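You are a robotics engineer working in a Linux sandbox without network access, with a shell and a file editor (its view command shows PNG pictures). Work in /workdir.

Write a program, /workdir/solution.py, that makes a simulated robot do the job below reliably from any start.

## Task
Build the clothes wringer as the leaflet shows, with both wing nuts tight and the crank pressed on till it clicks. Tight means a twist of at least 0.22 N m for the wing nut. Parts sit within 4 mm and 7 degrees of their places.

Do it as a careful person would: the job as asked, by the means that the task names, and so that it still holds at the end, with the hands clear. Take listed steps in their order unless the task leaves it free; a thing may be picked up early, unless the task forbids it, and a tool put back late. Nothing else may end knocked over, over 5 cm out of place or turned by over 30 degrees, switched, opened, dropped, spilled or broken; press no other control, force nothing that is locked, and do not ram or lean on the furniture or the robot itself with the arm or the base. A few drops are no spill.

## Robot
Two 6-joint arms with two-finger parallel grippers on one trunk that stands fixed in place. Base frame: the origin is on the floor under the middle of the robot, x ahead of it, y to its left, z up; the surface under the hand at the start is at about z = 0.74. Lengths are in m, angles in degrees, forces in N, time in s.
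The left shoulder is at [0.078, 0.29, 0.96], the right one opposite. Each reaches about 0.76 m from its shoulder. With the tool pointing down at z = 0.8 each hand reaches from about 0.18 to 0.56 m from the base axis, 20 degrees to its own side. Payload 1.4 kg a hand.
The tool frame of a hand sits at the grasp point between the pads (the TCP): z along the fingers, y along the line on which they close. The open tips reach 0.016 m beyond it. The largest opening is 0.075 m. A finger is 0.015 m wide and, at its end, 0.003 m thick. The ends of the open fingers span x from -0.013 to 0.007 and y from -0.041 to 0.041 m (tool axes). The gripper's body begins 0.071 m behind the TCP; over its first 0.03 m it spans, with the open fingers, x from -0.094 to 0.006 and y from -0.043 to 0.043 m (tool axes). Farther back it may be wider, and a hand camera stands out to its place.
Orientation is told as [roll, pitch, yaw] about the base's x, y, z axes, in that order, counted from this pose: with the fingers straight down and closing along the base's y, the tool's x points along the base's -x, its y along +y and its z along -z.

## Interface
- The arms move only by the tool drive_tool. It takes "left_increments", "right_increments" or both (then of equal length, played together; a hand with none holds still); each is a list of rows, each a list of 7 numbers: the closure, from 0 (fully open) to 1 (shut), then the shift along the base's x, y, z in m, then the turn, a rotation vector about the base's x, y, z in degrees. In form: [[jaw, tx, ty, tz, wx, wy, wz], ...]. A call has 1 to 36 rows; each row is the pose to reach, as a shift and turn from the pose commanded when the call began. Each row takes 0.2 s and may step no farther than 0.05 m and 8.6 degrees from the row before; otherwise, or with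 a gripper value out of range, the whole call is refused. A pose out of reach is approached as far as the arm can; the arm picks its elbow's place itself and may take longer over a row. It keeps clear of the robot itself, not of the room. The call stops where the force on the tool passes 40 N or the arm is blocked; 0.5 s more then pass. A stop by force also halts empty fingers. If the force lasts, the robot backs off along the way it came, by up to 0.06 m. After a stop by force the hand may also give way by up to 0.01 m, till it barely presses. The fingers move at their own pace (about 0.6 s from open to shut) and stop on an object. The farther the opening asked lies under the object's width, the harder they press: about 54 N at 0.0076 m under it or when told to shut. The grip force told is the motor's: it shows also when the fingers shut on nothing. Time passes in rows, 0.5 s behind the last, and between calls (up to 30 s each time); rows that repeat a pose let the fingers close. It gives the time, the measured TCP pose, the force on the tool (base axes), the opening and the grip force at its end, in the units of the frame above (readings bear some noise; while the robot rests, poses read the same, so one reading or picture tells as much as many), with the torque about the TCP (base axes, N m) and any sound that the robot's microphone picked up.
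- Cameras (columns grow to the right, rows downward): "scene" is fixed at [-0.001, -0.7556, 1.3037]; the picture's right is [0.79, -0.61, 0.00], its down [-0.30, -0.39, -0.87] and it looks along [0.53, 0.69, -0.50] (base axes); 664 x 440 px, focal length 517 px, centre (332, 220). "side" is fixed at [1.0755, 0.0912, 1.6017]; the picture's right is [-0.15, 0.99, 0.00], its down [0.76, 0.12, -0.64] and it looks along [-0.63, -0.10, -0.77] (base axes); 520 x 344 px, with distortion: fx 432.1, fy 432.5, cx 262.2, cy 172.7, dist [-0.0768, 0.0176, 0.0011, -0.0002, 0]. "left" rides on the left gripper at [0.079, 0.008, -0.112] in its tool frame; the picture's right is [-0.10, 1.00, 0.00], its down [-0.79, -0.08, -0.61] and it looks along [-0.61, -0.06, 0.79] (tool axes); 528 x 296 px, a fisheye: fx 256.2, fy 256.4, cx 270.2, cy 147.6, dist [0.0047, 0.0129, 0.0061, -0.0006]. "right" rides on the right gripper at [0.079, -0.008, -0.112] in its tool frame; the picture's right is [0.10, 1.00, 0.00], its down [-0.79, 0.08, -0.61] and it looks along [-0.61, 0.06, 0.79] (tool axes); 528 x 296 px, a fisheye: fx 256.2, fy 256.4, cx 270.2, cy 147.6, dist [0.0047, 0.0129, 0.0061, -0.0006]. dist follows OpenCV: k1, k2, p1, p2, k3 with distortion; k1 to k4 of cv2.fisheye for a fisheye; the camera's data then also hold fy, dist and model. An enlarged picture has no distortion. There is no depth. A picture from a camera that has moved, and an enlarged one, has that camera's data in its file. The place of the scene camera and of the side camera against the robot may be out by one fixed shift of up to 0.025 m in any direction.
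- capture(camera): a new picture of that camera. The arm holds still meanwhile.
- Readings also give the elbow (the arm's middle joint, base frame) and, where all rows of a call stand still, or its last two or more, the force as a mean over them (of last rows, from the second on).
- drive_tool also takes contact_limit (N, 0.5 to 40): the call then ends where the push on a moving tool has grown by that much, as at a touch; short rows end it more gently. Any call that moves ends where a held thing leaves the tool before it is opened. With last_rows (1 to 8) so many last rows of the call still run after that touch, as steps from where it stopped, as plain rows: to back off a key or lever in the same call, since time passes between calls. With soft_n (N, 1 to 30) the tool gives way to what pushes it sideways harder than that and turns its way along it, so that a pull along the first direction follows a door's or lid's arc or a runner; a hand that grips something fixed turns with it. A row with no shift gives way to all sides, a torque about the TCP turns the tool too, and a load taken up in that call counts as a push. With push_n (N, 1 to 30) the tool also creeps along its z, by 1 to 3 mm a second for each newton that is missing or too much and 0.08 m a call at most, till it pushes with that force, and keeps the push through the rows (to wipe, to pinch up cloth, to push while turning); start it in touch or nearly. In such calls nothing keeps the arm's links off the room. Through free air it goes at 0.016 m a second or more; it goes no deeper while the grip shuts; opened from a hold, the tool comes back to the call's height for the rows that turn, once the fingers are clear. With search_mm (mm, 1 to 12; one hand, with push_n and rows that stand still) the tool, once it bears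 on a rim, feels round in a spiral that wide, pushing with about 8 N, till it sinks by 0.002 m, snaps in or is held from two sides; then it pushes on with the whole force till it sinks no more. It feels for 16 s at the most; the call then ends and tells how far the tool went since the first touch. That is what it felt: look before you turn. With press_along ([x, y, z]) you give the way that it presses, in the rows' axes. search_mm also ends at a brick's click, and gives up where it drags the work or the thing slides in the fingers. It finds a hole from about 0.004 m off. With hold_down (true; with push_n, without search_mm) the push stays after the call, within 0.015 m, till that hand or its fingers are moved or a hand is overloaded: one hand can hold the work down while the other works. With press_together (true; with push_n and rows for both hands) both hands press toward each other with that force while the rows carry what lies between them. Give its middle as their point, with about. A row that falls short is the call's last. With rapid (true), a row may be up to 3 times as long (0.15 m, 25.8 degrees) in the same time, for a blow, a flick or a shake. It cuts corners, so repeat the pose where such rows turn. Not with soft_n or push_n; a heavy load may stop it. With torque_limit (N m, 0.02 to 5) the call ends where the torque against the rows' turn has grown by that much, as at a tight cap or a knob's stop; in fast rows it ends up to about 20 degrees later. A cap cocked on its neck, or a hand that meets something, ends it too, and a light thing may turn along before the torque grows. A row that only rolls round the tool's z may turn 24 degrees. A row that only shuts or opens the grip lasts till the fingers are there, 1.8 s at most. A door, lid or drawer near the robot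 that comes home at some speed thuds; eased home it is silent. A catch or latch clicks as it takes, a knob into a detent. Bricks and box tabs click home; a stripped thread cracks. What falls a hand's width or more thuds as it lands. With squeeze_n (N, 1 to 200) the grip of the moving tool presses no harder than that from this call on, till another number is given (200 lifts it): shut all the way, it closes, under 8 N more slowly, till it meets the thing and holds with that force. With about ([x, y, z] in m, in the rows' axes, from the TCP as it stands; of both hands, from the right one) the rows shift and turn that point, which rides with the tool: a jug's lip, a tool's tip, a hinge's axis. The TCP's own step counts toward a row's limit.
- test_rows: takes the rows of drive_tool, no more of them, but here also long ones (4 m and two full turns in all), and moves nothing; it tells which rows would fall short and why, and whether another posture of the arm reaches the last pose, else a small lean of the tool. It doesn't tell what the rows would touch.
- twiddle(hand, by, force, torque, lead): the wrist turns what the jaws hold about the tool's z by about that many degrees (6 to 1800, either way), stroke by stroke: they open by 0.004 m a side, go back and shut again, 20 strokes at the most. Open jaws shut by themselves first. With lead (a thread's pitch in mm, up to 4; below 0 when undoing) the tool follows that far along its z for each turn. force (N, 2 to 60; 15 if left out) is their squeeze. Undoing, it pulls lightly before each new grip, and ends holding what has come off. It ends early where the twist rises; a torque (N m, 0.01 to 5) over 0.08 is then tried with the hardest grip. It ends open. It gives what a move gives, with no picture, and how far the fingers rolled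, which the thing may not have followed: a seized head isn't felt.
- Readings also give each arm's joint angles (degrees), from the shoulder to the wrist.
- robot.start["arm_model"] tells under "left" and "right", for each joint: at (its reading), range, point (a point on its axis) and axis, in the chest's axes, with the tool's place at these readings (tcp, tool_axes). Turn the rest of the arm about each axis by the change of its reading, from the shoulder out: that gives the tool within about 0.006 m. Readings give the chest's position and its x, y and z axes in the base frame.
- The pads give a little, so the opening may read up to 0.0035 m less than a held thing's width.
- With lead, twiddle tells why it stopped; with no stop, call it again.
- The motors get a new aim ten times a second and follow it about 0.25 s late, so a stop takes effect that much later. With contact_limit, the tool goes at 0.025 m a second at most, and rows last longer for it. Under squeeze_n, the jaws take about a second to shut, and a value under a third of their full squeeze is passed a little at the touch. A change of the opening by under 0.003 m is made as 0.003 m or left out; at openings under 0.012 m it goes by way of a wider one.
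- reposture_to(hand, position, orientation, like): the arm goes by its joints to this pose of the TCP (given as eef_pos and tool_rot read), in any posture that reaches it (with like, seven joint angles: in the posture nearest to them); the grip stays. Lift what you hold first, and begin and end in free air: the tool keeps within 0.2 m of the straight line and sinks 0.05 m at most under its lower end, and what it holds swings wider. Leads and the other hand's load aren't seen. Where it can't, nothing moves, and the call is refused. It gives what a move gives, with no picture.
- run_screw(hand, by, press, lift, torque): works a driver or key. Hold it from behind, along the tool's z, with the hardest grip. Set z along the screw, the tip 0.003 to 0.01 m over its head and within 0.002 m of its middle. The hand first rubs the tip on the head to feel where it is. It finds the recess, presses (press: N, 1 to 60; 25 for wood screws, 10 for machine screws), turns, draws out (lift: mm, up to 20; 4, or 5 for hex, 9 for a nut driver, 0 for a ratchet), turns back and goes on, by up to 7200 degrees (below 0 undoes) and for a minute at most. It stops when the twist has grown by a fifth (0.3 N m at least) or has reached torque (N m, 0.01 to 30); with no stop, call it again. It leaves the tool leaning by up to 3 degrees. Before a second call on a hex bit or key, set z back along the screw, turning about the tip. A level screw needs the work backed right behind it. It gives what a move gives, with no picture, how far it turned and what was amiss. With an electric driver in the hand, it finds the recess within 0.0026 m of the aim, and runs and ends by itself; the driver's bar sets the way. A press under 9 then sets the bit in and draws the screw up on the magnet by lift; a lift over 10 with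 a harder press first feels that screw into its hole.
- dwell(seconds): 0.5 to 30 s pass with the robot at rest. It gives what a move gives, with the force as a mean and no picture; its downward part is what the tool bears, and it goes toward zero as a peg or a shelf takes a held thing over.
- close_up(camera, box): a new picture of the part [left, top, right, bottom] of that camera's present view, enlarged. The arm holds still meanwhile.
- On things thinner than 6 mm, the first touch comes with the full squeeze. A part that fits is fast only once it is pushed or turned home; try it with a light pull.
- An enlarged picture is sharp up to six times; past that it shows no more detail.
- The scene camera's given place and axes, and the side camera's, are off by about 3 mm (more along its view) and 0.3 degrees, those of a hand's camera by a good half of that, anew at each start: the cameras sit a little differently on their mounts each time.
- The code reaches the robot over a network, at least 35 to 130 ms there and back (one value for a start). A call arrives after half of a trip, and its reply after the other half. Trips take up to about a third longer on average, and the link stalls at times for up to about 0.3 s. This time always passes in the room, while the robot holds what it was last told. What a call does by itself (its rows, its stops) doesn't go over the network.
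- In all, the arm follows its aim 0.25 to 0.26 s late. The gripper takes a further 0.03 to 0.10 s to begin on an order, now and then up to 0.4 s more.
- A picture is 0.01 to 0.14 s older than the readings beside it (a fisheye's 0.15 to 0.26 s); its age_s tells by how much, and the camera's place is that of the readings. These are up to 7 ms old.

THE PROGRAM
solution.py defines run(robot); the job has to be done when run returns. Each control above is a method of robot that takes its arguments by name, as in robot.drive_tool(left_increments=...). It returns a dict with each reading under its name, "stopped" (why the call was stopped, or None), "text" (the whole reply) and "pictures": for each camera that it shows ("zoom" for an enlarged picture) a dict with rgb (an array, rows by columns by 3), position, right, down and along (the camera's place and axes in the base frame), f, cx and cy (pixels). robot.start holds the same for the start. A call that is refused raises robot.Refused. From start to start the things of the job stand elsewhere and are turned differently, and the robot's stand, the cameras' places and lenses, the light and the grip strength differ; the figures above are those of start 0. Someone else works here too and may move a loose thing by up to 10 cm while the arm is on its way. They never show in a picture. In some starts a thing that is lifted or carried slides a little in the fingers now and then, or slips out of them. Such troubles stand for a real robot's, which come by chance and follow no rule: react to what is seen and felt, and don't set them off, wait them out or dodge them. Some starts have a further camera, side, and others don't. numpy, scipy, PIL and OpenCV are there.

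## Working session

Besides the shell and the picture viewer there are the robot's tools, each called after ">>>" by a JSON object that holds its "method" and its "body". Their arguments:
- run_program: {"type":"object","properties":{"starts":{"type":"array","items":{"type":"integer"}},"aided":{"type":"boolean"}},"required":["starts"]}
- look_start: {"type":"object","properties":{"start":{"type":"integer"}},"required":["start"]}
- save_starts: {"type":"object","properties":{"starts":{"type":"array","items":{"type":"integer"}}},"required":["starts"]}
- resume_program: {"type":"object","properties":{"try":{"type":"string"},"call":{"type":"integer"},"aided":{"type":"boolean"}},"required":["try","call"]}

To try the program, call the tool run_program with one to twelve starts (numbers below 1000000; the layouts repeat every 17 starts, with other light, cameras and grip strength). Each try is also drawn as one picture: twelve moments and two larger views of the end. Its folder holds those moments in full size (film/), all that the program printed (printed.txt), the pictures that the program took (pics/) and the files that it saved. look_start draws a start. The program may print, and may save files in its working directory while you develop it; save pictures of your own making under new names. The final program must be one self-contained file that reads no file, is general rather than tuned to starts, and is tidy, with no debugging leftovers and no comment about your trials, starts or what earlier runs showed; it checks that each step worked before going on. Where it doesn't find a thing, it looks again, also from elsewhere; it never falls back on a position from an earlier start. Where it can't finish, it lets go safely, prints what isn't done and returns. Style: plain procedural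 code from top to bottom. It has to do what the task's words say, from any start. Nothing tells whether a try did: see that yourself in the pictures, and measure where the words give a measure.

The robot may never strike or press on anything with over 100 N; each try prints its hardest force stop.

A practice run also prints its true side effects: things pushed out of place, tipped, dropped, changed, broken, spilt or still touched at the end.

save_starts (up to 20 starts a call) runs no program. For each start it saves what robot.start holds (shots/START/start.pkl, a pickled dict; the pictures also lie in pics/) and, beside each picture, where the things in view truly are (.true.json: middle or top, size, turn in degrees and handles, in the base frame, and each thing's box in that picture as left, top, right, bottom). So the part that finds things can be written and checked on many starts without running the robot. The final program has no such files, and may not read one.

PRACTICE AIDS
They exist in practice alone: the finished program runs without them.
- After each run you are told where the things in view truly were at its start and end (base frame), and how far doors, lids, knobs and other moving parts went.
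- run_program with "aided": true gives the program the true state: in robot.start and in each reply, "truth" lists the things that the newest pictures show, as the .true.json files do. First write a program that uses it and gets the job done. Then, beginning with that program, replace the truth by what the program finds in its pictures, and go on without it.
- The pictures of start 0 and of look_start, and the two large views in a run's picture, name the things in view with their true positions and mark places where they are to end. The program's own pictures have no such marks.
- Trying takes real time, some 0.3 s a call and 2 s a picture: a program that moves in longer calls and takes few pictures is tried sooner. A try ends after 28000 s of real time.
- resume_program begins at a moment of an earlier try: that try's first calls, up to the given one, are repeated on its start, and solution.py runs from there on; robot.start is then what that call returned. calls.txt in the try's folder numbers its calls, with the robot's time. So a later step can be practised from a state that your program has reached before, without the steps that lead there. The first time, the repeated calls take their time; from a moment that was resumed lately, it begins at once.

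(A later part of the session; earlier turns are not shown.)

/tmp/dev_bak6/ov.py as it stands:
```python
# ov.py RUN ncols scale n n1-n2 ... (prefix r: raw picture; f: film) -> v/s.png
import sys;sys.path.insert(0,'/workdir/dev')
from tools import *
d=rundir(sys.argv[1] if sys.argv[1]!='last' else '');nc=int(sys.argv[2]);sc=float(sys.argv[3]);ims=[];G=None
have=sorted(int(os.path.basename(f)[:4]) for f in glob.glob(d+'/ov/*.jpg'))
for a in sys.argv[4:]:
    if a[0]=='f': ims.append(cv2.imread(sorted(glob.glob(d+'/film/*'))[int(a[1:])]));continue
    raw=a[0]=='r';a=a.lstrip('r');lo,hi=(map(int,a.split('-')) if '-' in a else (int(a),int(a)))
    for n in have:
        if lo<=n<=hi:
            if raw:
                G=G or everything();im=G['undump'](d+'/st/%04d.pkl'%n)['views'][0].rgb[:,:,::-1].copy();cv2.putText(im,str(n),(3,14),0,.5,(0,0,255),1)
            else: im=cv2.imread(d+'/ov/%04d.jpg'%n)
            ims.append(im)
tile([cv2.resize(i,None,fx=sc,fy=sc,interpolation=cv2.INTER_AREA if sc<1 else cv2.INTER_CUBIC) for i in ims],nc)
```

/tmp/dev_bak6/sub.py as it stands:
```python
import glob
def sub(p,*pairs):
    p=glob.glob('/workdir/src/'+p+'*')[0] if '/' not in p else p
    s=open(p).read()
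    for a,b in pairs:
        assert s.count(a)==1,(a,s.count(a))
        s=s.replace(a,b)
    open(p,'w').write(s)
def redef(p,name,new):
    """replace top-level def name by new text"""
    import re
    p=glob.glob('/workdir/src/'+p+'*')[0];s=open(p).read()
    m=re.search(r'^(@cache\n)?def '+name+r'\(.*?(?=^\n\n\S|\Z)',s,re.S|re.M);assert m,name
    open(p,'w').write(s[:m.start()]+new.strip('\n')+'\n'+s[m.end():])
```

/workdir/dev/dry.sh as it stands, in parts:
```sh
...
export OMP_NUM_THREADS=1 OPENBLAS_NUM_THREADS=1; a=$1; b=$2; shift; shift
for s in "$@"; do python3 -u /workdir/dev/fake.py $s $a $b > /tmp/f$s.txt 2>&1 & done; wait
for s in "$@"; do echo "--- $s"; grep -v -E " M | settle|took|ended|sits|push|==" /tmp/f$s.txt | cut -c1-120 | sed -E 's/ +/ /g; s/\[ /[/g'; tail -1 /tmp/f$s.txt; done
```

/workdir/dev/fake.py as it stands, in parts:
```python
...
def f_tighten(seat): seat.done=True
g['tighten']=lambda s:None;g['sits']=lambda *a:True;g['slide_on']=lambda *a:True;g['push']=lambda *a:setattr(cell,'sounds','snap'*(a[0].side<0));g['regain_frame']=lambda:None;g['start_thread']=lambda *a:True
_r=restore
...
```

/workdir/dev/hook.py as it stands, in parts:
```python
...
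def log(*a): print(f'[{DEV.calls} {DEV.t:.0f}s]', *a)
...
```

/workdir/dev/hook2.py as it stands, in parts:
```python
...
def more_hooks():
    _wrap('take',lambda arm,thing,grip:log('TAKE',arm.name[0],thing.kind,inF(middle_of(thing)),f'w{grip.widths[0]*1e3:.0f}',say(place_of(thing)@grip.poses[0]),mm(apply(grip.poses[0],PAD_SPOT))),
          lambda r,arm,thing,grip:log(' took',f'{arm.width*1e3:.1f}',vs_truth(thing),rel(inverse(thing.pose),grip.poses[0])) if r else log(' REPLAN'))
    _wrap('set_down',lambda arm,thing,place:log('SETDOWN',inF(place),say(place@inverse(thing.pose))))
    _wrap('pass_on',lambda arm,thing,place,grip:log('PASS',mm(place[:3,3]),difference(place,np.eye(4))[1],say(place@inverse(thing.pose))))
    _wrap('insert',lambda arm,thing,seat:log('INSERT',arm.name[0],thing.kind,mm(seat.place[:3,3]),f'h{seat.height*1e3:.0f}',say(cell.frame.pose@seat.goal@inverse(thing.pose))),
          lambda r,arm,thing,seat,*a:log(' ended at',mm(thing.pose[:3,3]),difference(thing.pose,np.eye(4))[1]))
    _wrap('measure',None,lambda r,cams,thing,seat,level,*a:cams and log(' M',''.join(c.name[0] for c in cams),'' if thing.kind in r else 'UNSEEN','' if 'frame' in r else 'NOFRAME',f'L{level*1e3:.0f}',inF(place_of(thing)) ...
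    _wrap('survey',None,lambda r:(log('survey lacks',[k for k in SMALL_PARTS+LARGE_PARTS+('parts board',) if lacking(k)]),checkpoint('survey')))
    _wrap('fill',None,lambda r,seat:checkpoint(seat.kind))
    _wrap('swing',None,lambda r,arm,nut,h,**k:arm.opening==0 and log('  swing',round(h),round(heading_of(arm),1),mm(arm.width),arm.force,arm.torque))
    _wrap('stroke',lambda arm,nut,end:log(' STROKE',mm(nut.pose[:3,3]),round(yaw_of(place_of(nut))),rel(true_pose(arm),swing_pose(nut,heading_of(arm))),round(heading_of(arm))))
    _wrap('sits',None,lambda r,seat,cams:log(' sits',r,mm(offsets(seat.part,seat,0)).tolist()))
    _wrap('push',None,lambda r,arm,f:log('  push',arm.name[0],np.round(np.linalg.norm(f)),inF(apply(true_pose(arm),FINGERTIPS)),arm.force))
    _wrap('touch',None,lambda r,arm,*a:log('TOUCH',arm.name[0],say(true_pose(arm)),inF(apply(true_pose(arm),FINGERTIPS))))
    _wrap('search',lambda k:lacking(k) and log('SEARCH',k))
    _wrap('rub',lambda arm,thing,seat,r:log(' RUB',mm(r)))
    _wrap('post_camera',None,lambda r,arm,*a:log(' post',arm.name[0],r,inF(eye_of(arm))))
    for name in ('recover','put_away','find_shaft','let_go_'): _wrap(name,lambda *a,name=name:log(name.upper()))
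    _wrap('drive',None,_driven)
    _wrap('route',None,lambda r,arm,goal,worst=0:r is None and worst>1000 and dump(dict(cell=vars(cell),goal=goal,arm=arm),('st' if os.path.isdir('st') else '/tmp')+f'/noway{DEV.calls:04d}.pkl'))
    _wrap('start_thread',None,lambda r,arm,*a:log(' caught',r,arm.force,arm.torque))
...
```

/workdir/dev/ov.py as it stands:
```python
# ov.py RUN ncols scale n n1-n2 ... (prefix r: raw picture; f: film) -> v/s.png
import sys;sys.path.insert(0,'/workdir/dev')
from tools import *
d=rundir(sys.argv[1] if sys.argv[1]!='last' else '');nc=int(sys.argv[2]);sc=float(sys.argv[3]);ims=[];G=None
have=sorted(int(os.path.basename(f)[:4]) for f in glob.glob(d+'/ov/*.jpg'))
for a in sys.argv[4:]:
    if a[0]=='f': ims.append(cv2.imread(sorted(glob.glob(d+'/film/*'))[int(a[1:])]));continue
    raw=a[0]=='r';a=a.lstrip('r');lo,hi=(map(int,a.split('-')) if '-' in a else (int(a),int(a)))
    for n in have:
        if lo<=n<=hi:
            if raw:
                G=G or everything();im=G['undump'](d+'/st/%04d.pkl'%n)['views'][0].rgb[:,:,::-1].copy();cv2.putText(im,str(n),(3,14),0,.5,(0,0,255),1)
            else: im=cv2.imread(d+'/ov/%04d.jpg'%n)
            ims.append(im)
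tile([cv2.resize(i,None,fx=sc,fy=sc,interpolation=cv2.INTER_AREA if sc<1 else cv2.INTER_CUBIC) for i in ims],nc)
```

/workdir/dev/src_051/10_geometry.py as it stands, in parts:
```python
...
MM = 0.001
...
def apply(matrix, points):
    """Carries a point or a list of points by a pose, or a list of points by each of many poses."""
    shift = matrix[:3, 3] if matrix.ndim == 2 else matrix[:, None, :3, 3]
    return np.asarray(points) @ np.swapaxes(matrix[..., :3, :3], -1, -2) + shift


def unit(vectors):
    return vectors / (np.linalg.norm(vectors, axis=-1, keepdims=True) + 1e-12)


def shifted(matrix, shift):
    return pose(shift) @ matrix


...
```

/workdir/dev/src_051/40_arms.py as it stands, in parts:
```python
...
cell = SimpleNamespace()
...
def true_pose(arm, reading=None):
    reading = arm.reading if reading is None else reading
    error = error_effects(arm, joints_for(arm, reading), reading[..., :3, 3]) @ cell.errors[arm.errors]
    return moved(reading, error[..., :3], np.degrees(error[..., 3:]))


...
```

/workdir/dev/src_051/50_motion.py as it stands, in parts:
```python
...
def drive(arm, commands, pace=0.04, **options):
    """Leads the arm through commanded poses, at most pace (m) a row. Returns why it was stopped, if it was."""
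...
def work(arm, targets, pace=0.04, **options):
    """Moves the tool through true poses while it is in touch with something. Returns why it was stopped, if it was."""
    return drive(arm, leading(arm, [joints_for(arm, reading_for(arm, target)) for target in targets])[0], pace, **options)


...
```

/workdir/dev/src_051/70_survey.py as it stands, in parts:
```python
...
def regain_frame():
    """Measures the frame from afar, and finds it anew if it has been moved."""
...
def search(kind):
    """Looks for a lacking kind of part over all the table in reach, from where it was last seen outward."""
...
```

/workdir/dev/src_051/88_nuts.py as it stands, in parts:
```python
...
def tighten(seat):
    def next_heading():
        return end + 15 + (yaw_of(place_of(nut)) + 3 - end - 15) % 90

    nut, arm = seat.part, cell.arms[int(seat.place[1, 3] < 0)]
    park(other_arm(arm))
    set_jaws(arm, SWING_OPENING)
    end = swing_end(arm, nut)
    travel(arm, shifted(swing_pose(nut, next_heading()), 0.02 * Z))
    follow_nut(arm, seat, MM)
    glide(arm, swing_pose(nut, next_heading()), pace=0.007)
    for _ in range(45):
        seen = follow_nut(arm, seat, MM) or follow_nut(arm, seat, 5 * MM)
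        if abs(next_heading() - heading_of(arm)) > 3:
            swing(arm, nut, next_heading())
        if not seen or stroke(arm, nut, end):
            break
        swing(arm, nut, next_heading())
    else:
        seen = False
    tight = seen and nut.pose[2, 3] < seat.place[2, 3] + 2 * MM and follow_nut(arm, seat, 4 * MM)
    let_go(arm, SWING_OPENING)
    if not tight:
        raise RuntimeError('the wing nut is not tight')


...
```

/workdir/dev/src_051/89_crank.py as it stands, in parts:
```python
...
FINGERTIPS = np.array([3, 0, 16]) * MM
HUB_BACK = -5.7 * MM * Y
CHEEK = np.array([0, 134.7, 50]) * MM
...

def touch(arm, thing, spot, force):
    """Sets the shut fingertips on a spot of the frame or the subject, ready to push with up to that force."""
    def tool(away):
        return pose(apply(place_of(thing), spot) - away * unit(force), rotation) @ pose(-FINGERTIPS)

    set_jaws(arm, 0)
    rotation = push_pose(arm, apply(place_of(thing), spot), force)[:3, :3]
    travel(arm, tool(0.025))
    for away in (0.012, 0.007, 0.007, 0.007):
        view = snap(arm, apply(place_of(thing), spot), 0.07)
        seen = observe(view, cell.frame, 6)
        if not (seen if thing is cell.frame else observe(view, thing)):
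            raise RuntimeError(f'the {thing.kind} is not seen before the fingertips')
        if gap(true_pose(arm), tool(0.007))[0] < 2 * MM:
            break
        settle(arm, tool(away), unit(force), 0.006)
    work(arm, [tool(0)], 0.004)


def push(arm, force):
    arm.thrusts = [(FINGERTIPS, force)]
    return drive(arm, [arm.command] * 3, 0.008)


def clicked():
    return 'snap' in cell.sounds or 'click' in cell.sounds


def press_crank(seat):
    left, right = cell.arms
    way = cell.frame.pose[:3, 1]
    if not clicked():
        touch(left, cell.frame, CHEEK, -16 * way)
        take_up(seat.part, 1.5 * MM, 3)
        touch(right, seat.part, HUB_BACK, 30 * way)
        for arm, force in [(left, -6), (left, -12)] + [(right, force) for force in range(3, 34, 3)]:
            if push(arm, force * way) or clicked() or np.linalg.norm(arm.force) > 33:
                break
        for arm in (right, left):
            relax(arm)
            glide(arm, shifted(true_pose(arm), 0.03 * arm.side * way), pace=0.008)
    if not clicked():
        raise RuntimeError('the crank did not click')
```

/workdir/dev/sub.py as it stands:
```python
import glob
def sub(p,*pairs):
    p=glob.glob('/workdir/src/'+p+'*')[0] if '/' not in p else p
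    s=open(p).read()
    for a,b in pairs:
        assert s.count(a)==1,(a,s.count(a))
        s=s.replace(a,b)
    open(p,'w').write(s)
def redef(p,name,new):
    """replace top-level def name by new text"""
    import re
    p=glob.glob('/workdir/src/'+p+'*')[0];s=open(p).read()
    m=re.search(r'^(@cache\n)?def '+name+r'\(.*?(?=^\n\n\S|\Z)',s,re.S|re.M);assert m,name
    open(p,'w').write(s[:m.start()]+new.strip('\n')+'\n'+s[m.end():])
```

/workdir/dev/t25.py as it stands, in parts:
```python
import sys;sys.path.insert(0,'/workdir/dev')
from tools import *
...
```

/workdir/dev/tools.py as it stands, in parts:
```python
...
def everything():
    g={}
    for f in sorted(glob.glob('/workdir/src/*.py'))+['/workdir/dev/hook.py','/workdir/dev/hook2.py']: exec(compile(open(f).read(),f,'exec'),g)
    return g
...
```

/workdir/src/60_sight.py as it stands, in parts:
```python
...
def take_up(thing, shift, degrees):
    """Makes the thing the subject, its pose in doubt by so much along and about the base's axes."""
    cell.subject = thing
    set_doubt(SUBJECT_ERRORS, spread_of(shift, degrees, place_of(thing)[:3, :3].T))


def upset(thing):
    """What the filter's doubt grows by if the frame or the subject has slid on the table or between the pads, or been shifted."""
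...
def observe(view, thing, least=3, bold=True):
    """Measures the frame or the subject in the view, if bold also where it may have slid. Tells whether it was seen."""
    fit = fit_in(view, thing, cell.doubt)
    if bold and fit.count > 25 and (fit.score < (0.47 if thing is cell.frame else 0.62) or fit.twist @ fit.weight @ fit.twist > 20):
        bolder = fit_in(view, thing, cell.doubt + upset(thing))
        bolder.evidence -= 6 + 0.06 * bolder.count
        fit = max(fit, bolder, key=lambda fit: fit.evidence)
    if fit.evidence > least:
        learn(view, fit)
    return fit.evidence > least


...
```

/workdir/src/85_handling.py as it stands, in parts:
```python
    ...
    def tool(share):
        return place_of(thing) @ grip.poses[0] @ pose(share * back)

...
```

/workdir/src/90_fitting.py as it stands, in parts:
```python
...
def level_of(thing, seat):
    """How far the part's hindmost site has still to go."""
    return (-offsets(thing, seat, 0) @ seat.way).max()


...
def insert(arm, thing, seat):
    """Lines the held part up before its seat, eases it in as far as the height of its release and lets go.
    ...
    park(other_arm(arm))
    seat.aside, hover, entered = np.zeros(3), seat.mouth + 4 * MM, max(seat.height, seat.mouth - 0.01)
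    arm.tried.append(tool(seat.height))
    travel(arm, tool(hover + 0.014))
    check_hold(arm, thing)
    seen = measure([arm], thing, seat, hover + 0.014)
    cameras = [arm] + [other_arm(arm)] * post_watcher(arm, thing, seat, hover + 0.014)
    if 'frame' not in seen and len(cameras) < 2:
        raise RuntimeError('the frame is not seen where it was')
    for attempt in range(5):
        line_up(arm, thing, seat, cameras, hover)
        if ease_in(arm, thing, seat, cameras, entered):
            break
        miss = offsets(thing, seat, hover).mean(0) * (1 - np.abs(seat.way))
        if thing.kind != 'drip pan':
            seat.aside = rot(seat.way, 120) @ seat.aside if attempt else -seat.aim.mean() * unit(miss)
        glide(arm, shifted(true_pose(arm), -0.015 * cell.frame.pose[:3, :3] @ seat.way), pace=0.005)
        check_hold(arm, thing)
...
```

```bash
cd /workdir; python3 - <<'E'
import sys; sys.path.insert(0,'/workdir/dev')
from sub import *
sub('60',('''    if bold and fit.count > 25 and (fit.score < (0.47 if thing is cell.frame else 0.62) or fit.twist @ fit.weight @ fit.twist > 20):
''','''    usual_score, usual_surprise = (0.47, 40) if thing is cell.frame else (0.62, 20)
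    if bold and fit.count > 25 and (fit.score < usual_score or fit.twist @ fit.weight @ fit.twist > usual_surprise):
'''))
sub('88',('''    if not tight:
        raise RuntimeError('the wing nut is not tight')
''','''    cell.doubt += upset(cell.frame) / 4
    if not tight:
        raise RuntimeError('the wing nut is not tight')
    regain_frame()
'''))
sub('90',('''        raise RuntimeError('the frame is not seen where it was')
''','''        cell.doubt += upset(cell.frame)
        raise RuntimeError('the frame is not seen where it was')
'''))
E
grep -v " fit " runs/052_start102/out.txt | awk '/INSERT r crank/{p=1} p' | cut -c1-130 | grep -v settle | tail -75
```

```text
[1062 1974s] INSERT r crank [   1.4 -168.    88.9] h6 tilt41 yaw50
[1065 1979s]  M r   L41 [   3.7 -208.9   89.3] [-0.2 -0.7 -0.2] v [1.3]  F [-3. -0.  1.]
[1066 1987s]  post l True [-172.5   -9.7  234.6]
[1067 1987s]  M l   L41 [   5.  -207.6   88. ] [-0.3 -0.7 -0.2] v [0.9]  F [-2.  1.  0.]
[1068 1987s]  M l   L41 [   5.  -206.9   87.7] [-0.7 -0.6 -0.3] v [0.8]  F [-2.  1.  0.]
[1071 1991s]  M rl   L27 [   0.2 -196.6   84.1] [-0.2  0.8 -0.1] v [0.7]  F [ 1. -1. -1.]
[1074 1994s]  M rl   L27 [   0.3 -194.    88.6] [ 0.1 -0.1  0.2] v [0.7]  F [ 2. -1.  1.]
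[1077 1998s]  M rl   L27 [   1.1 -195.4   88.1] [-0.2  0.4 -0. ] v [0.6]  F [ 1.  0. -0.]
[1080 2001s]  M rl   L27 [   2.2 -195.    90. ] [-0.  -0.4 -0.1] v [0.6]  F [ 2. -1.  1.]
[1083 2005s]  M rl   L27 [   1.3 -195.6   87.8] [-0.2  0.1  0. ] v [0.6]  F [ 2. -2. -0.]
[1086 2008s]  M rl   L27 [   2.3 -194.5   90.3] [ 0.2 -0.1 -0. ] v [0.6]  F [ 2. -1.  0.]
[1089 2012s]  M rl   L13 [   1.7 -186.1   88.4] [ 0.2  0.2 -0.6] v [0.6]  F [ 2. -3. -0.]
[1092 2015s]  M rl   L6 [  -0.2 -177.1   89.8] [ 0.3 -0.2  0.4] v [0.6]  F [ 1. -1. -0.]
[1095 2018s]  M rl   L6 [  -1.  -174.5   90. ] [ 0.3 -0.2  0.8] v [0.6]  F [ 1. -1.  1.]
[1098 2021s]  M rl   L6 [  -2.5 -170.8   90.6] [ 0.3 -0.3  1.1] v [0.7]  F [ 2. -1.  0.]
[1103 2026s]  M rl   L5 [  -0.3 -174.1   88.9] [1.1 1.1 0.2] v [0.6]  F 
[1103 2026s]  sits True [[-1.4, -6.1, 0.4]]
[1103 2026s]  ended at [  -0.3 -174.1   88.9] [1.13 1.13 0.16]
[1113 2045s] TOUCH l tilt65 yaw-80 [  1.  135.9  50.6]
[1121 2058s] TOUCH r tilt70 yaw90 [   0.6 -181.6   91.5]
[1122 2059s]   push l 6.0 [  0.6 133.6  49.7] [ 1.4  6.9 -1.6]
[1123 2061s]   push l 12.0 [ -0.7 131.8  51.2] [ 2.3 12.5 -0.9]
[1124 2062s]   push r 3.0 [   0.4 -175.8   97.4] [-0.7 -2.3 -0.1]
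[1125 2064s]   push r 6.0 [   1.  -172.8   99.7] [-0.6 -2.5  1.2]
[1126 2065s]   push r 9.0 [   0.9 -169.4  101.5] [ 3.7 -6.3  0.8]
[1127 2067s]   push r 12.0 [  -0.9 -156.6  109.4] [-1.7 -4.1  1.6]
[1128 2068s]   push r 15.0 [  -2.1 -153.1  110.6] [ 2.2 -7.9  0.9]
[1129 2069s]   push r 18.0 [  -9.6 -133.6  112. ] [ 0.3 -5.6  2.5]
[1130 2071s]   push r 21.0 [ -10.1 -133.2  111.8] [ 0.7 -6.3  1.6]
[1131 2072s]   push r 24.0 [ -10.6 -132.   111.8] [-2.1 -7.7  1.5]
[1132 2074s]   push r 27.0 [ -11.  -131.1  112.2] [  2.  -13.6   2.2]
[1133 2075s]   push r 30.0 [ -11.3 -130.5  111.8] [ -3.  -12.8   1.6]
[1134 2076s]   push r 33.0 [ -12.  -129.5  112. ] [ -3.  -15.2   1.7]
crank: the crank did not click
[1138 2084s] RECOVER
[1146 2108s]  post r True [ -59.  -357.8  130.8]
[1148 2108s]  M r   L5 [  -1.  -175.    89.2] [ 0.9 -0.2  0.7] v [0.7]  F 
[1148 2108s]  sits True [[-2.4, -7.0, 0.5]]
[1158 2124s] TOUCH l tilt65 yaw-80 [ -0.5 135.5  48.8]
[1167 2141s] TOUCH r tilt70 yaw90 [   0.9 -181.3   90.7]
[1168 2142s]   push l 6.0 [ -1.6 133.5  50.1] [-1.2  6.9 -0.7]
[1169 2144s]   push l 12.0 [ -2.2 131.5  50.4] [ 1.9 11.9 -0.7]
[1170 2145s]   push r 3.0 [  -0.3 -176.4   93.4] [-1.7 -0.4 -0.9]
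[1171 2147s]   push r 6.0 [  -0.1 -173.8   99.2] [ 0.  -3.7  1.7]
[1172 2148s]   push r 9.0 [   0.1 -169.1  102.9] [ 0.1 -6.3  0.4]
[1173 2149s]   push r 12.0 [  -2.5 -157.   108.7] [-0.4 -4.1  1.4]
[1174 2151s]   push r 15.0 [ -11.  -135.3  108.8] [-3.3 -1.1  1.2]
[1175 2152s]   push r 18.0 [ -14.1 -134.6  105.5] [-2.8 -3.   1.1]
[1176 2154s]   push r 21.0 [ -14.7 -133.5  103.6] [ 1.1 -8.1 -0.9]
[1177 2155s]   push r 24.0 [ -14.6 -132.7  103.8] [  1.9 -11.1   1. ]
[1178 2156s]   push r 27.0 [ -14.9 -131.8  104.6] [  2.6 -11.8  -0.5]
[1179 2158s]   push r 30.0 [ -16.2 -130.8  102.9] [  0.9 -15.4  -0.1]
[1180 2159s]   push r 33.0 [ -18.1 -129.9  102.3] [ -0.8 -17.8  -0.5]
crank: the crank did not click
[1184 2166s] RECOVER
[1192 2190s]  post r True [ -56.  -360.   129.8]
[1194 2190s]  M r   L5 [  -0.5 -179.2   87.1] [ 9.9 -1.7 -1.9] v [0.8]  F 
[1194 2190s]  sits True [[-1.1, -11.5, 1.3]]
[1202 2204s] TOUCH l tilt65 yaw-80 [  0.9 135.5  50.3]
[1213 2223s] TOUCH r tilt65 yaw85 [  -0.2 -187.6   88.6]
[1214 2225s]   push l 6.0 [  0.  133.5  50.2] [ 1.2  6.6 -1. ]
[1215 2226s]   push l 12.0 [  0.4 131.4  50.6] [ 2.9 13.7 -0.8]
[1216 2228s]   push r 3.0 [  -2.4 -184.7   88.8] [-0.2 -2.4 -1.3]
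[1217 2229s]   push r 6.0 [  -4.4 -176.3   89.6] [ 0.3 -2.6 -1.4]
[1218 2231s]   push r 9.0 [  -5.1 -172.6   90.7] [ 2.2 -5.6 -0.8]
[1219 2232s]   push r 12.0 [  -6.5 -171.8   90.7] [ 0.8 -9.5 -1.1]
[1220 2233s]   push r 15.0 [  -6.9 -170.4   89.6] [ -0.5 -10.3  -1.4]
[1221 2235s] SOUND heard: snap
[1221 2235s]   push r 18.0 [  -7.2 -168.7   90.7] [ -0.3 -13.9  -0.4]
[1225 2242s] == CK crank wall 5597 cpu 670
The wringer is built.
[1230 2254s] END wall 5606 cpu 670
```

```bash
cd /workdir; python3 - <<'E'
import glob,re,numpy as np
for d in sorted(glob.glob('runs/049_*')+glob.glob('runs/052_*')):
    s=''
    for l in open(d+'/out.txt'):
        m=re.search(r'(TOUCH r tilt\d+ yaw\d+|push r \d+)\S* \[(.*?)\]',l)
        if m:
            p=np.array(m[2].split(),float)-(0,0,89.2)
            s+=('\n   '+m[1][8:]+' ' if 'TOUCH' in l else ' ')+'(%.0f,%.0f,%.0f)'%tuple(p)
    if s and '102' not in d: print(d[5:],s[4:])
E
```

```text
049_start61 tilt70 yaw97 (-0,-181,1) (-3,-177,2) (-2,-176,3) (-2,-174,4) (-4,-172,4) (-4,-171,5) (-4,-170,6)
049_start66 tilt70 yaw75 (0,-183,-0) (-1,-177,-0) (-2,-176,0) (-3,-174,1) (-2,-172,1) (-2,-171,1) (-3,-170,1)
049_start69 tilt70 yaw81 (-1,-184,-2) (-2,-176,-1) (-3,-174,2) (-3,-172,2) (-3,-171,1) (-4,-170,2) (-3,-168,1)
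049_start70 tilt90 yaw64 (-3,-184,0) (-5,-178,1) (-6,-176,1) (-7,-174,1) (-8,-171,1) (-8,-169,1)
049_start72 tilt70 yaw76 (-0,-182,0) (-1,-177,2) (-2,-176,4) (-2,-174,3) (-1,-169,12) (-1,-167,13) (-1,-165,14)
049_start76 tilt85 yaw74 (-1,-180,-1) (-1,-177,-1) (-1,-175,-1) (-1,-174,-1) (-2,-173,-0) (-3,-170,-0) (-5,-167,0)
049_start81 tilt70 yaw86 (1,-184,2) (-0,-177,2) (-1,-175,1) (-2,-172,2) (-2,-171,2) (-3,-170,2) (-4,-169,3)
049_start82 tilt80 yaw76 (-2,-184,-4) (-5,-181,-5) (-6,-180,-4) (-7,-178,-4) (-8,-177,-4) (-10,-170,-2)
049_start84 tilt80 yaw75 (-3,-182,-4) (-4,-178,-4) (-5,-176,-3) (-6,-174,-3) (-7,-172,-3) (-8,-170,-3) (-8,-168,-2)
049_start90 tilt70 yaw91 (0,-183,1) (-3,-178,2) (-3,-177,3) (-5,-174,3) (-5,-173,3) (-6,-172,2) (-6,-171,2)
049_start94 tilt70 yaw89 (-0,-183,1) (-1,-177,2) (-3,-175,2) (-3,-172,3) (-3,-172,3) (-4,-171,2) (-5,-170,2) (-5,-168,2)
052_start71 tilt65 yaw79 (-0,-180,1) (-2,-176,1) (-4,-174,2) (-5,-173,2) (-6,-170,2) (-6,-168,2) (-6,-166,4)
052_start74 tilt65 yaw80 (-1,-182,1) (-1,-178,3) (-2,-176,2) (-3,-175,4) (-3,-172,4) (1,-167,16) (-1,-154,21)
052_start75 tilt65 yaw75 (2,-181,1) (0,-177,0) (-0,-175,2) (-1,-173,2) (-0,-172,2) (-1,-168,7)
052_start79 tilt65 yaw78 (-1,-182,-1) (-2,-178,0) (-3,-177,1) (-3,-175,1) (-4,-175,1) (-4,-173,2)
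052_start80 tilt75 yaw83 (1,-182,1) (-1,-176,0) (-2,-173,1) (-2,-171,1) (-3,-170,2) (-3,-169,2) (-3,-168,2) (-3,-166,1)
052_start83 tilt70 yaw75 (1,-182,0) (-0,-176,1) (-0,-174,3) (-0,-172,1) (-1,-171,1) (-1,-170,1) (-2,-169,2)
052_start91 tilt70 yaw76 (1,-187,-3) (-0,-184,-3) (-1,-176,-3) (-2,-173,-2) (-2,-172,-2) (-2,-171,-2) (-3,-170,-2) (-3,-168,-1)
052_start96 tilt65 yaw78 (-1,-181,-1) (-2,-179,1) (-2,-178,2) (-2,-177,2) (-3,-176,1) (-4,-174,3)
```

```bash
cd /workdir; python3 - <<'E'
import sys; sys.path.insert(0,'/workdir/dev')
from sub import *
sub('89',('''def touch(arm, thing, spot, force):
    """Sets the shut fingertips on a spot of the frame or the subject, ready to push with up to that force."""
''','''def touch(arm, thing, spot, force, give=0.0):
    """Sets the shut fingertips on a spot of the frame or the subject, ready to push with up to that force.

    They go on by as much as the thing will give without force. Returns the point at which they are aimed.
    """
'''),('''    work(arm, [tool(0)], 0.004)
''','''    work(arm, [tool(0), tool(-give)], 0.004)
    return apply(tool(-give), FINGERTIPS)
'''),
('''def push(arm, force):
    arm.thrusts = [(FINGERTIPS, force)]
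    return drive(arm, [arm.command] * 3, 0.008)
''','''def push(arm, point, force):
    """Pushes on a point with the fingertips, and leads them back if they wander. Tells whether they may push on."""
    stray = np.cross(unit(force), np.cross(apply(true_pose(arm), FINGERTIPS) - point, unit(force)))
    if np.linalg.norm(stray) > 0.012:
        return False
    arm.thrusts = [(FINGERTIPS, force)]
    stopped = drive(arm, [shifted(arm.command, stray.clip(-2 * MM, 2 * MM) - stray)] * 3, 0.008)
    return not stopped and np.linalg.norm(arm.force) < 33
'''),
('''        touch(left, cell.frame, CHEEK, -16 * way)
        take_up(seat.part, 1.5 * MM, 3)
        touch(right, seat.part, HUB_BACK, 30 * way)
        for arm, force in [(left, -6), (left, -12)] + [(right, force) for force in range(3, 34, 3)]:
            if push(arm, force * way) or clicked() or np.linalg.norm(arm.force) > 33:
                break
''','''        cheek = touch(left, cell.frame, CHEEK, -16 * way)
        take_up(seat.part, 1.5 * MM, 3)
        hub = touch(right, seat.part, HUB_BACK, 30 * way, max(level_of(seat.part, seat) - 2 * MM, 0))
        for arm, point, force in [(left, cheek, -6), (left, cheek, -12)] + [(right, hub, force) for force in range(3, 34, 3)]:
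            if not push(arm, point, force * way) or clicked():
                break
'''))
sub('/workdir/dev/hook2.py',("lambda r,arm,f:log('  push'","lambda r,arm,p,f:log('  push'"))
sub('/workdir/dev/fake.py',("g['push']=lambda *a:setattr(cell,'sounds','snap'*(a[0].side<0))","g['push']=lambda *a:setattr(cell,'sounds','snap'*(a[0].side<0)) or True"))
E
for s in 71 102; do grep -v " fit " runs/052_start$s/out.txt | grep -B22 -A14 "pinned bearing sits amiss" | cut -c1-130 | grep -v settle; echo; done
```

```text
[300 518s]  took 26.4  [0.4 0.  0. ] [ 0.  -0.2  0. ]
[302 520s] INSERT l pinned bearing [  0. 126. 135.] h12 tilt51 yaw-1
[305 524s]  M l   L68 [ -0.1 125.6 201.5] [ 0.  -2.2  0.4] v [0.6]  F [-0. -1.  1.]
[306 532s]  post r True [-214.1   -4.5  348.8]
[307 532s]  M r   L68 [ -0.3 126.4 200.5] [ 0.1 -2.1  0.4] v [0.6]  F [0. 1. 0.]
[308 532s]  M r   L68 [ -0.4 126.6 200.6] [ 0.3 -2.   0.6] v [0.7]  F [0. 1. 0.]
[311 535s]  M lr   L54 [ -1.  125.3 189.9] [-0.1  0.1  0.3] v [0.5]  F [-1. -1.  1.]
[314 538s]  M lr   L54 [ -0.1 126.2 188.4] [-0.3  0.1 -0.3] v [0.5]  F [-1. -1. -0.]
[317 542s]  M lr   L40 [ -0.2 126.4 176. ] [-0.3  0.  -0.2] v [0.5]  F [ 0. -1.  1.]
[323 548s]  M lr   L0 [  0.8 126.8 149.1] [-0.1  0.  -0.1] v [2.1]  F 
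[323 548s]  sits False [[0.8, 0.8, 14.1]]
[326 564s]  post l True [-46.5 197.5 341.9]
[328 564s]  M l   L0 [  0.7 126.3 149.3] [-0.6 -0.6  0.3] v [1.1]  F 
[328 564s]  sits False [[0.7, 0.3, 14.3]]
[329 571s]  post l True [-101.    95.9  404.3]
[331 571s]  M l   L0 [  3.9 127.  138.3] [-2.1  0.5 -0.5] v [0.9]  F 
[331 571s]  sits False [[3.9, 1.0, 3.3]]
[333 582s]  post r True [-213.6  124.6  180.6]
[335 582s]  M r UNSEEN  L0 [  0. 126. 135.] [-0. -0. -0.] v [3.1]  F 
[335 582s]  sits False [[0.0, 0.0, 0.0]]
pinned bearing: the pinned bearing sits amiss
[335 582s] RECOVER
[340 602s] TAKE l pinned bearing [ -0.1 127.  165.9] w27 tilt81 yaw-1 [ 4.  0. 16.]
[348 612s]  took 26.4  [ 0.3  0.  -0.1] [ 0.  -0.4  0. ]
[349 614s] INSERT l pinned bearing [  0. 126. 135.] h18 tilt80 yaw-1
[352 616s]  M l   L68 [  0.9 130.  202.8] [-0.   0.1  1.2] v [0.6]  F [-0. -0. -1.]
[353 623s]  post r True [-137.  -123.9  264.4]
[354 623s]  M r UNSEEN  L68 [  1.2 129.5 203.9] [-0.1  0.   1.2] v [0.7]  F [ 0.  0. -2.]
[355 623s]  M r   L68 [  0.  129.6 203.1] [0.1 0.2 1.1] v [0.8]  F [ 0.  0. -2.]
[358 627s]  M lr   L54 [ -0.2 125.7 187.8] [ 0.   0.6 -0.2] v [0.6]  F [-0.  0.  1.]
[361 630s]  M lr   L40 [  0.3 125.7 174.7] [ 0.1  0.6 -0.2] v [0.6]  F [ 1. -0.  1.]
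[367 636s]  M lr   L0 [  0.  126.2 134.8] [-0.2 -0.2  0.2] v [0.7]  F 
[367 636s]  sits True [[0.0, 0.2, -0.2]]
[367 636s]  ended at [  0.  126.2 134.8] [-0.19 -0.24  0.17]

[301 512s]  M l   L68 [  1.8 127.  205. ] [-0.7 -6.   0.4] v [0.7]  F [0. 0. 0.]
[302 519s]  post r True [-176.   -51.2  352.1]
[303 519s]  M r   L68 [  1.  127.8 204.3] [-0.7 -5.8  0.5] v [0.7]  F [0. 0. 1.]
[304 519s]  M r   L68 [  0.2 128.  204.3] [-0.6 -5.6  0.4] v [0.7]  F [0. 0. 1.]
[307 523s]  M lr   L54 [ -1.  125.1 188.9] [ 0.5  0.  -0.3] v [0.6]  F [ 0. -1.  1.]
[310 526s]  M lr   L54 [  0.4 124.6 187.5] [-0.1  0.3 -0.2] v [0.5]  F [ 0. -0.  1.]
[313 529s]  M lr   L54 [ -0.5 126.3 187.3] [-0.2  0.3 -0.1] v [0.5]  F [0. 0. 1.]
[316 533s]  M lr   L40 [  0.7 126.4 177.9] [-0.3 -0.1 -0. ] v [0.5]  F [ 0. -2.  2.]
[322 539s]  M lr   L0 [  4.1 129.  146.5] [-0.5 -1.9 -1.4] v [3.7]  F 
[322 539s]  sits False [[4.1, 3.0, 11.5]]
[325 555s]  post l True [-42.2 194.2 339.3]
[327 555s]  M l   L0 [  0.6 126.7 151.1] [-0.8 -0.9  0. ] v [1.1]  F 
[327 555s]  sits False [[0.6, 0.7, 16.1]]
[328 561s]  post l True [-102.8  100.2  404.1]
[330 561s]  M l   L0 [  1.2 126.4 148.9] [-1.3 -1.2 -0.6] v [1.]  F 
[330 561s]  sits False [[1.2, 0.4, 13.9]]
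[332 573s]  post r True [-214.2  127.1  182.9]
[334 573s]  M r UNSEEN  L0 [  0. 126. 135.] [-0.  0. -0.] v [3.1]  F 
[334 573s]  sits False [[0.0, 0.0, 0.0]]
pinned bearing: the pinned bearing sits amiss
[334 573s] RECOVER
[338 587s] TAKE r pinned bearing [  0.3 126.4 166.4] w27 tilt81 yaw-0 [11.  0. 16.]
[347 599s]  took 26.5  [ 0.1  0.  -2.7] [ 0.  -0.2  0. ]
[348 601s] INSERT r pinned bearing [  0. 126. 135.] h24 tilt80 yaw0
[351 603s]  M r   L68 [  0.4 125.  202.9] [ 0.8 -0.6  0.3] v [0.6]  F [-0.  0. -1.]
[352 610s]  post l True [-199.4  329.4  262.8]
[353 610s]  M l UNSEEN  L68 [  0.6 125.3 204.3] [ 0.9 -0.7  0.3] v [0.7]  F [ 0. -0. -2.]
[354 610s]  M l   L68 [ -0.5 125.1 203.6] [ 0.8 -0.5  0.3] v [0.8]  F [ 0. -0. -2.]
[357 613s]  M rl   L54 [  0.2 125.2 194.3] [ 0.3  0.  -0.1] v [0.6]  F [-0. -1.  1.]
[360 616s]  M rl   L54 [  0.9 125.5 191.3] [ 0.2 -0.2 -0.1] v [0.6]  F [-0. -0.  0.]
[363 620s]  M rl   L40 [ -0.2 126.4 174.4] [ 0.2 -0.2 -0.1] v [0.6]  F [-0. -0.  1.]
[368 626s]  M rl   L0 [  0.7 126.5 135.1] [-0.4 -0.3  0.5] v [0.6]  F 
```

```bash
cd /workdir; python3 - <<'E'
import glob,re,numpy as np
for d in sorted(glob.glob('runs/049_*')+glob.glob('runs/052_*')):
    seq=[];kind=None;prev=''
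    for l in open(d+'/out.txt'):
        if ' fit ' in l: continue
        m=re.search(r'INSERT . ([a-z ]+) \[',l)
        if m or 'RECOVER' in l:
            if any(s[0]=='F' for s in seq): print(d[5:],kind,seq)
            seq=[];kind=m[1] if m else kind
        if ' sits ' in l and l[0]=='[': seq.append(l.split('sits ')[1][0]+('u' if 'UNSEEN' in prev else l.split('sits ')[1].split(' ',1)[1].strip().replace(' ','')))
        prev=l
E
```

```text
049_start63 pinned bearing ['F[[-3.8,3.7,2.3]]', 'T[[0.3,0.1,0.2]]']
049_start66 feed board ['F[[0.5,0.3,0.4],[-0.6,0.3,3.3]]', 'T[[1.1,-0.5,-0.6],[-0.0,-0.5,0.8]]']
049_start72 crank ['F[[-0.1,-15.7,-0.1]]', 'F[[-0.7,-18.2,1.1]]', 'F[[-0.3,-17.3,0.8]]', 'F[[-3.4,-13.6,0.9]]']
049_start76 spring ['F[[-3.9,-1.6,1.0]]', 'F[[5.9,-7.0,2.8]]', 'F[[3.6,11.7,4.3]]', 'T[[-1.6,-0.7,1.0]]']
049_start76 spring ['F[[-1.2,-0.9,-3.8]]', 'T[[1.3,2.1,0.5]]']
049_start81 spring ['F[[-3.4,3.1,-6.0]]', 'F[[5.2,6.9,5.5]]', 'T[[-1.8,0.4,0.2]]']
049_start84 drip pan ['F[[-0.5,0.9,0.4],[-2.2,0.9,3.6]]', 'T[[-0.4,-1.2,-0.1],[-1.0,-1.2,-0.4]]']
052_start102 cream roller ['F[[2.3,3.3,-0.5],[2.0,3.3,-0.1]]', 'T[[0.4,3.1,0.4],[0.8,3.1,0.7]]']
052_start102 pinned bearing ['F[[4.1,3.0,11.5]]', 'F[[0.6,0.7,16.1]]', 'F[[1.2,0.4,13.9]]', 'Fu']
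052_start102 spring ['F[[-4.7,3.5,-3.3]]', 'T[[-0.4,-0.0,0.8]]']
052_start71 drip pan ['F[[0.0,0.7,0.3],[-2.2,0.8,3.2]]', 'T[[-1.1,0.7,0.1],[-2.6,0.7,-0.4]]']
052_start71 pinned bearing ['F[[0.8,0.8,14.1]]', 'F[[0.7,0.3,14.3]]', 'F[[3.9,1.0,3.3]]', 'Fu']
052_start75 grey roller ['F[[0.6,-0.2,-0.8],[-1.1,-0.2,2.8]]', 'T[[0.6,0.6,-0.7],[-0.4,0.6,0.6]]']
052_start79 drip pan ['F[[-2.1,2.2,1.0],[-2.6,2.2,2.8]]', 'T[[-1.2,0.8,-0.3],[-1.5,0.8,0.6]]']
052_start79 grey roller ['F[[1.9,-0.8,-0.9],[-0.8,-0.7,3.5]]', 'T[[2.3,0.4,-1.0],[0.3,0.4,0.3]]']
052_start80 cream roller ['F[[-5.6,-0.7,2.7],[2.0,-0.6,0.1]]', 'T[[0.3,1.8,-0.4],[0.0,1.8,1.2]]']
052_start83 drip pan ['F[[0.7,1.8,0.5],[-1.4,1.9,2.8]]', 'T[[1.5,1.2,-1.2],[-0.1,1.2,0.4]]']
052_start83 pinned bearing ['F[[2.7,3.5,11.6]]', 'F[[-0.1,0.4,14.6]]', 'F[[-0.5,0.6,15.8]]', 'T[[-1.0,-2.6,-1.6]]']
052_start85 bridge ['F[[0.3,1.7,2.9],[-5.8,0.8,6.4]]', 'F[[0.9,1.6,-0.6],[-9.9,0.3,10.5]]', 'F[[3.2,1.8,-4.9],[-8.9,0.4,7.9]]', 'F[[0.6,0.3,2.8],[-9.6,-1.1,6.1]]']
052_start85 bridge ['F[[1.6,-0.4,0.3],[-8.9,-1.8,7.4]]', 'F[[0.9,2.7,-1.1],[-9.8,1.4,9.5]]', 'F[[0.2,1.3,2.0],[-8.1,0.1,5.4]]']
052_start92 cream roller ['F[[-1.9,-9.6,7.9],[-4.1,-9.5,3.9]]', 'F[[-2.2,8.1,1.7],[-7.4,8.2,4.8]]', 'T[[-1.6,1.7,0.9],[2.0,1.7,-0.1]]']
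052_start92 pinned bearing ['F[[-2.8,4.0,-0.0]]', 'T[[0.3,0.4,0.5]]']
052_start92 crank ['Fu', 'Fu', 'Fu']
```

```bash
cd /workdir; grep -h "INSERT . pinned" runs/052_*/out.txt runs/049_*/out.txt | cut -d' ' -f3- | sed -E 's/ +/ /g' | awk '{print $2,$(NF-2),$(NF-1)}' | sort | uniq -c; grep -h -B8 "INSERT . pinned" runs/052_start{71,83,102}/out.txt | grep -E "INSERT" | cut -c1-100;  grep -h "TAKE . pinned" runs/052_start{71,83,102}/out.txt | cut -c1-120; python3 dev/ov.py 052_start71 3 0.8 316-331
```

```text
      1 l h12 tilt41
      1 l h12 tilt48
      1 l h12 tilt51
      1 l h12 tilt52
      1 l h18 tilt10
      1 l h18 tilt22
      1 l h18 tilt30
      3 l h18 tilt31
      7 l h18 tilt50
      4 l h18 tilt51
      1 l h18 tilt52
      1 l h18 tilt56
      2 l h18 tilt57
      1 l h18 tilt80
      1 r h12 tilt21
      1 r h12 tilt31
      1 r h12 tilt56
      7 r h18 tilt20
      2 r h18 tilt31
      1 r h18 tilt40
      1 r h18 tilt41
      6 r h18 tilt50
      1 r h18 tilt51
      1 r h18 tilt56
      1 r h24 tilt30
      1 r h24 tilt80
[302 520s] INSERT l pinned bearing [  0. 126. 135.] h12 tilt51 yaw-1
[349 614s] INSERT l pinned bearing [  0. 126. 135.] h18 tilt80 yaw-1
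[379 656s] INSERT r pinned bearing [   0. -126.  135.] h12 tilt31 yaw0
[354 616s] INSERT l pinned bearing [  0. 126. 135.] h18 tilt57 yaw0
[394 692s] INSERT r pinned bearing [   0. -126.  135.] h12 tilt21 yaw1
[298 508s] INSERT l pinned bearing [  0. 126. 135.] h18 tilt57 yaw-1
[348 601s] INSERT r pinned bearing [  0. 126. 135.] h24 tilt80 yaw0
[379 643s] INSERT r pinned bearing [   0. -126.  135.] h18 tilt50 yaw0
[292 507s] TAKE l pinned bearing [-134.6   89.9   23.8] w27 tilt50 yaw-1 [11.  0. 16.]
[340 602s] TAKE l pinned bearing [ -0.1 127.  165.9] w27 tilt81 yaw-1 [ 4.  0. 16.]
[368 643s] TAKE r pinned bearing [-134.1  -87.6   22.6] w27 tilt30 yaw0 [-11.   0.  16.]
[344 602s] TAKE l pinned bearing [-133.6   88.5   24.5] w27 tilt50 yaw1 [11.  0. 16.]
[384 675s] TAKE r pinned bearing [-164.2  -89.1   24.4] w27 tilt20 yaw105 [-11.   0.  16.]
[288 492s] TAKE l pinned bearing [-133.6   88.2   24.3] w27 tilt50 yaw0 [11.  0. 16.]
[338 587s] TAKE r pinned bearing [  0.3 126.4 166.4] w27 tilt81 yaw-0 [11.  0. 16.]
[369 631s] TAKE r pinned bearing [-132.7  -89.4   24. ] w27 tilt50 yaw1 [-11.   0.  16.]
```

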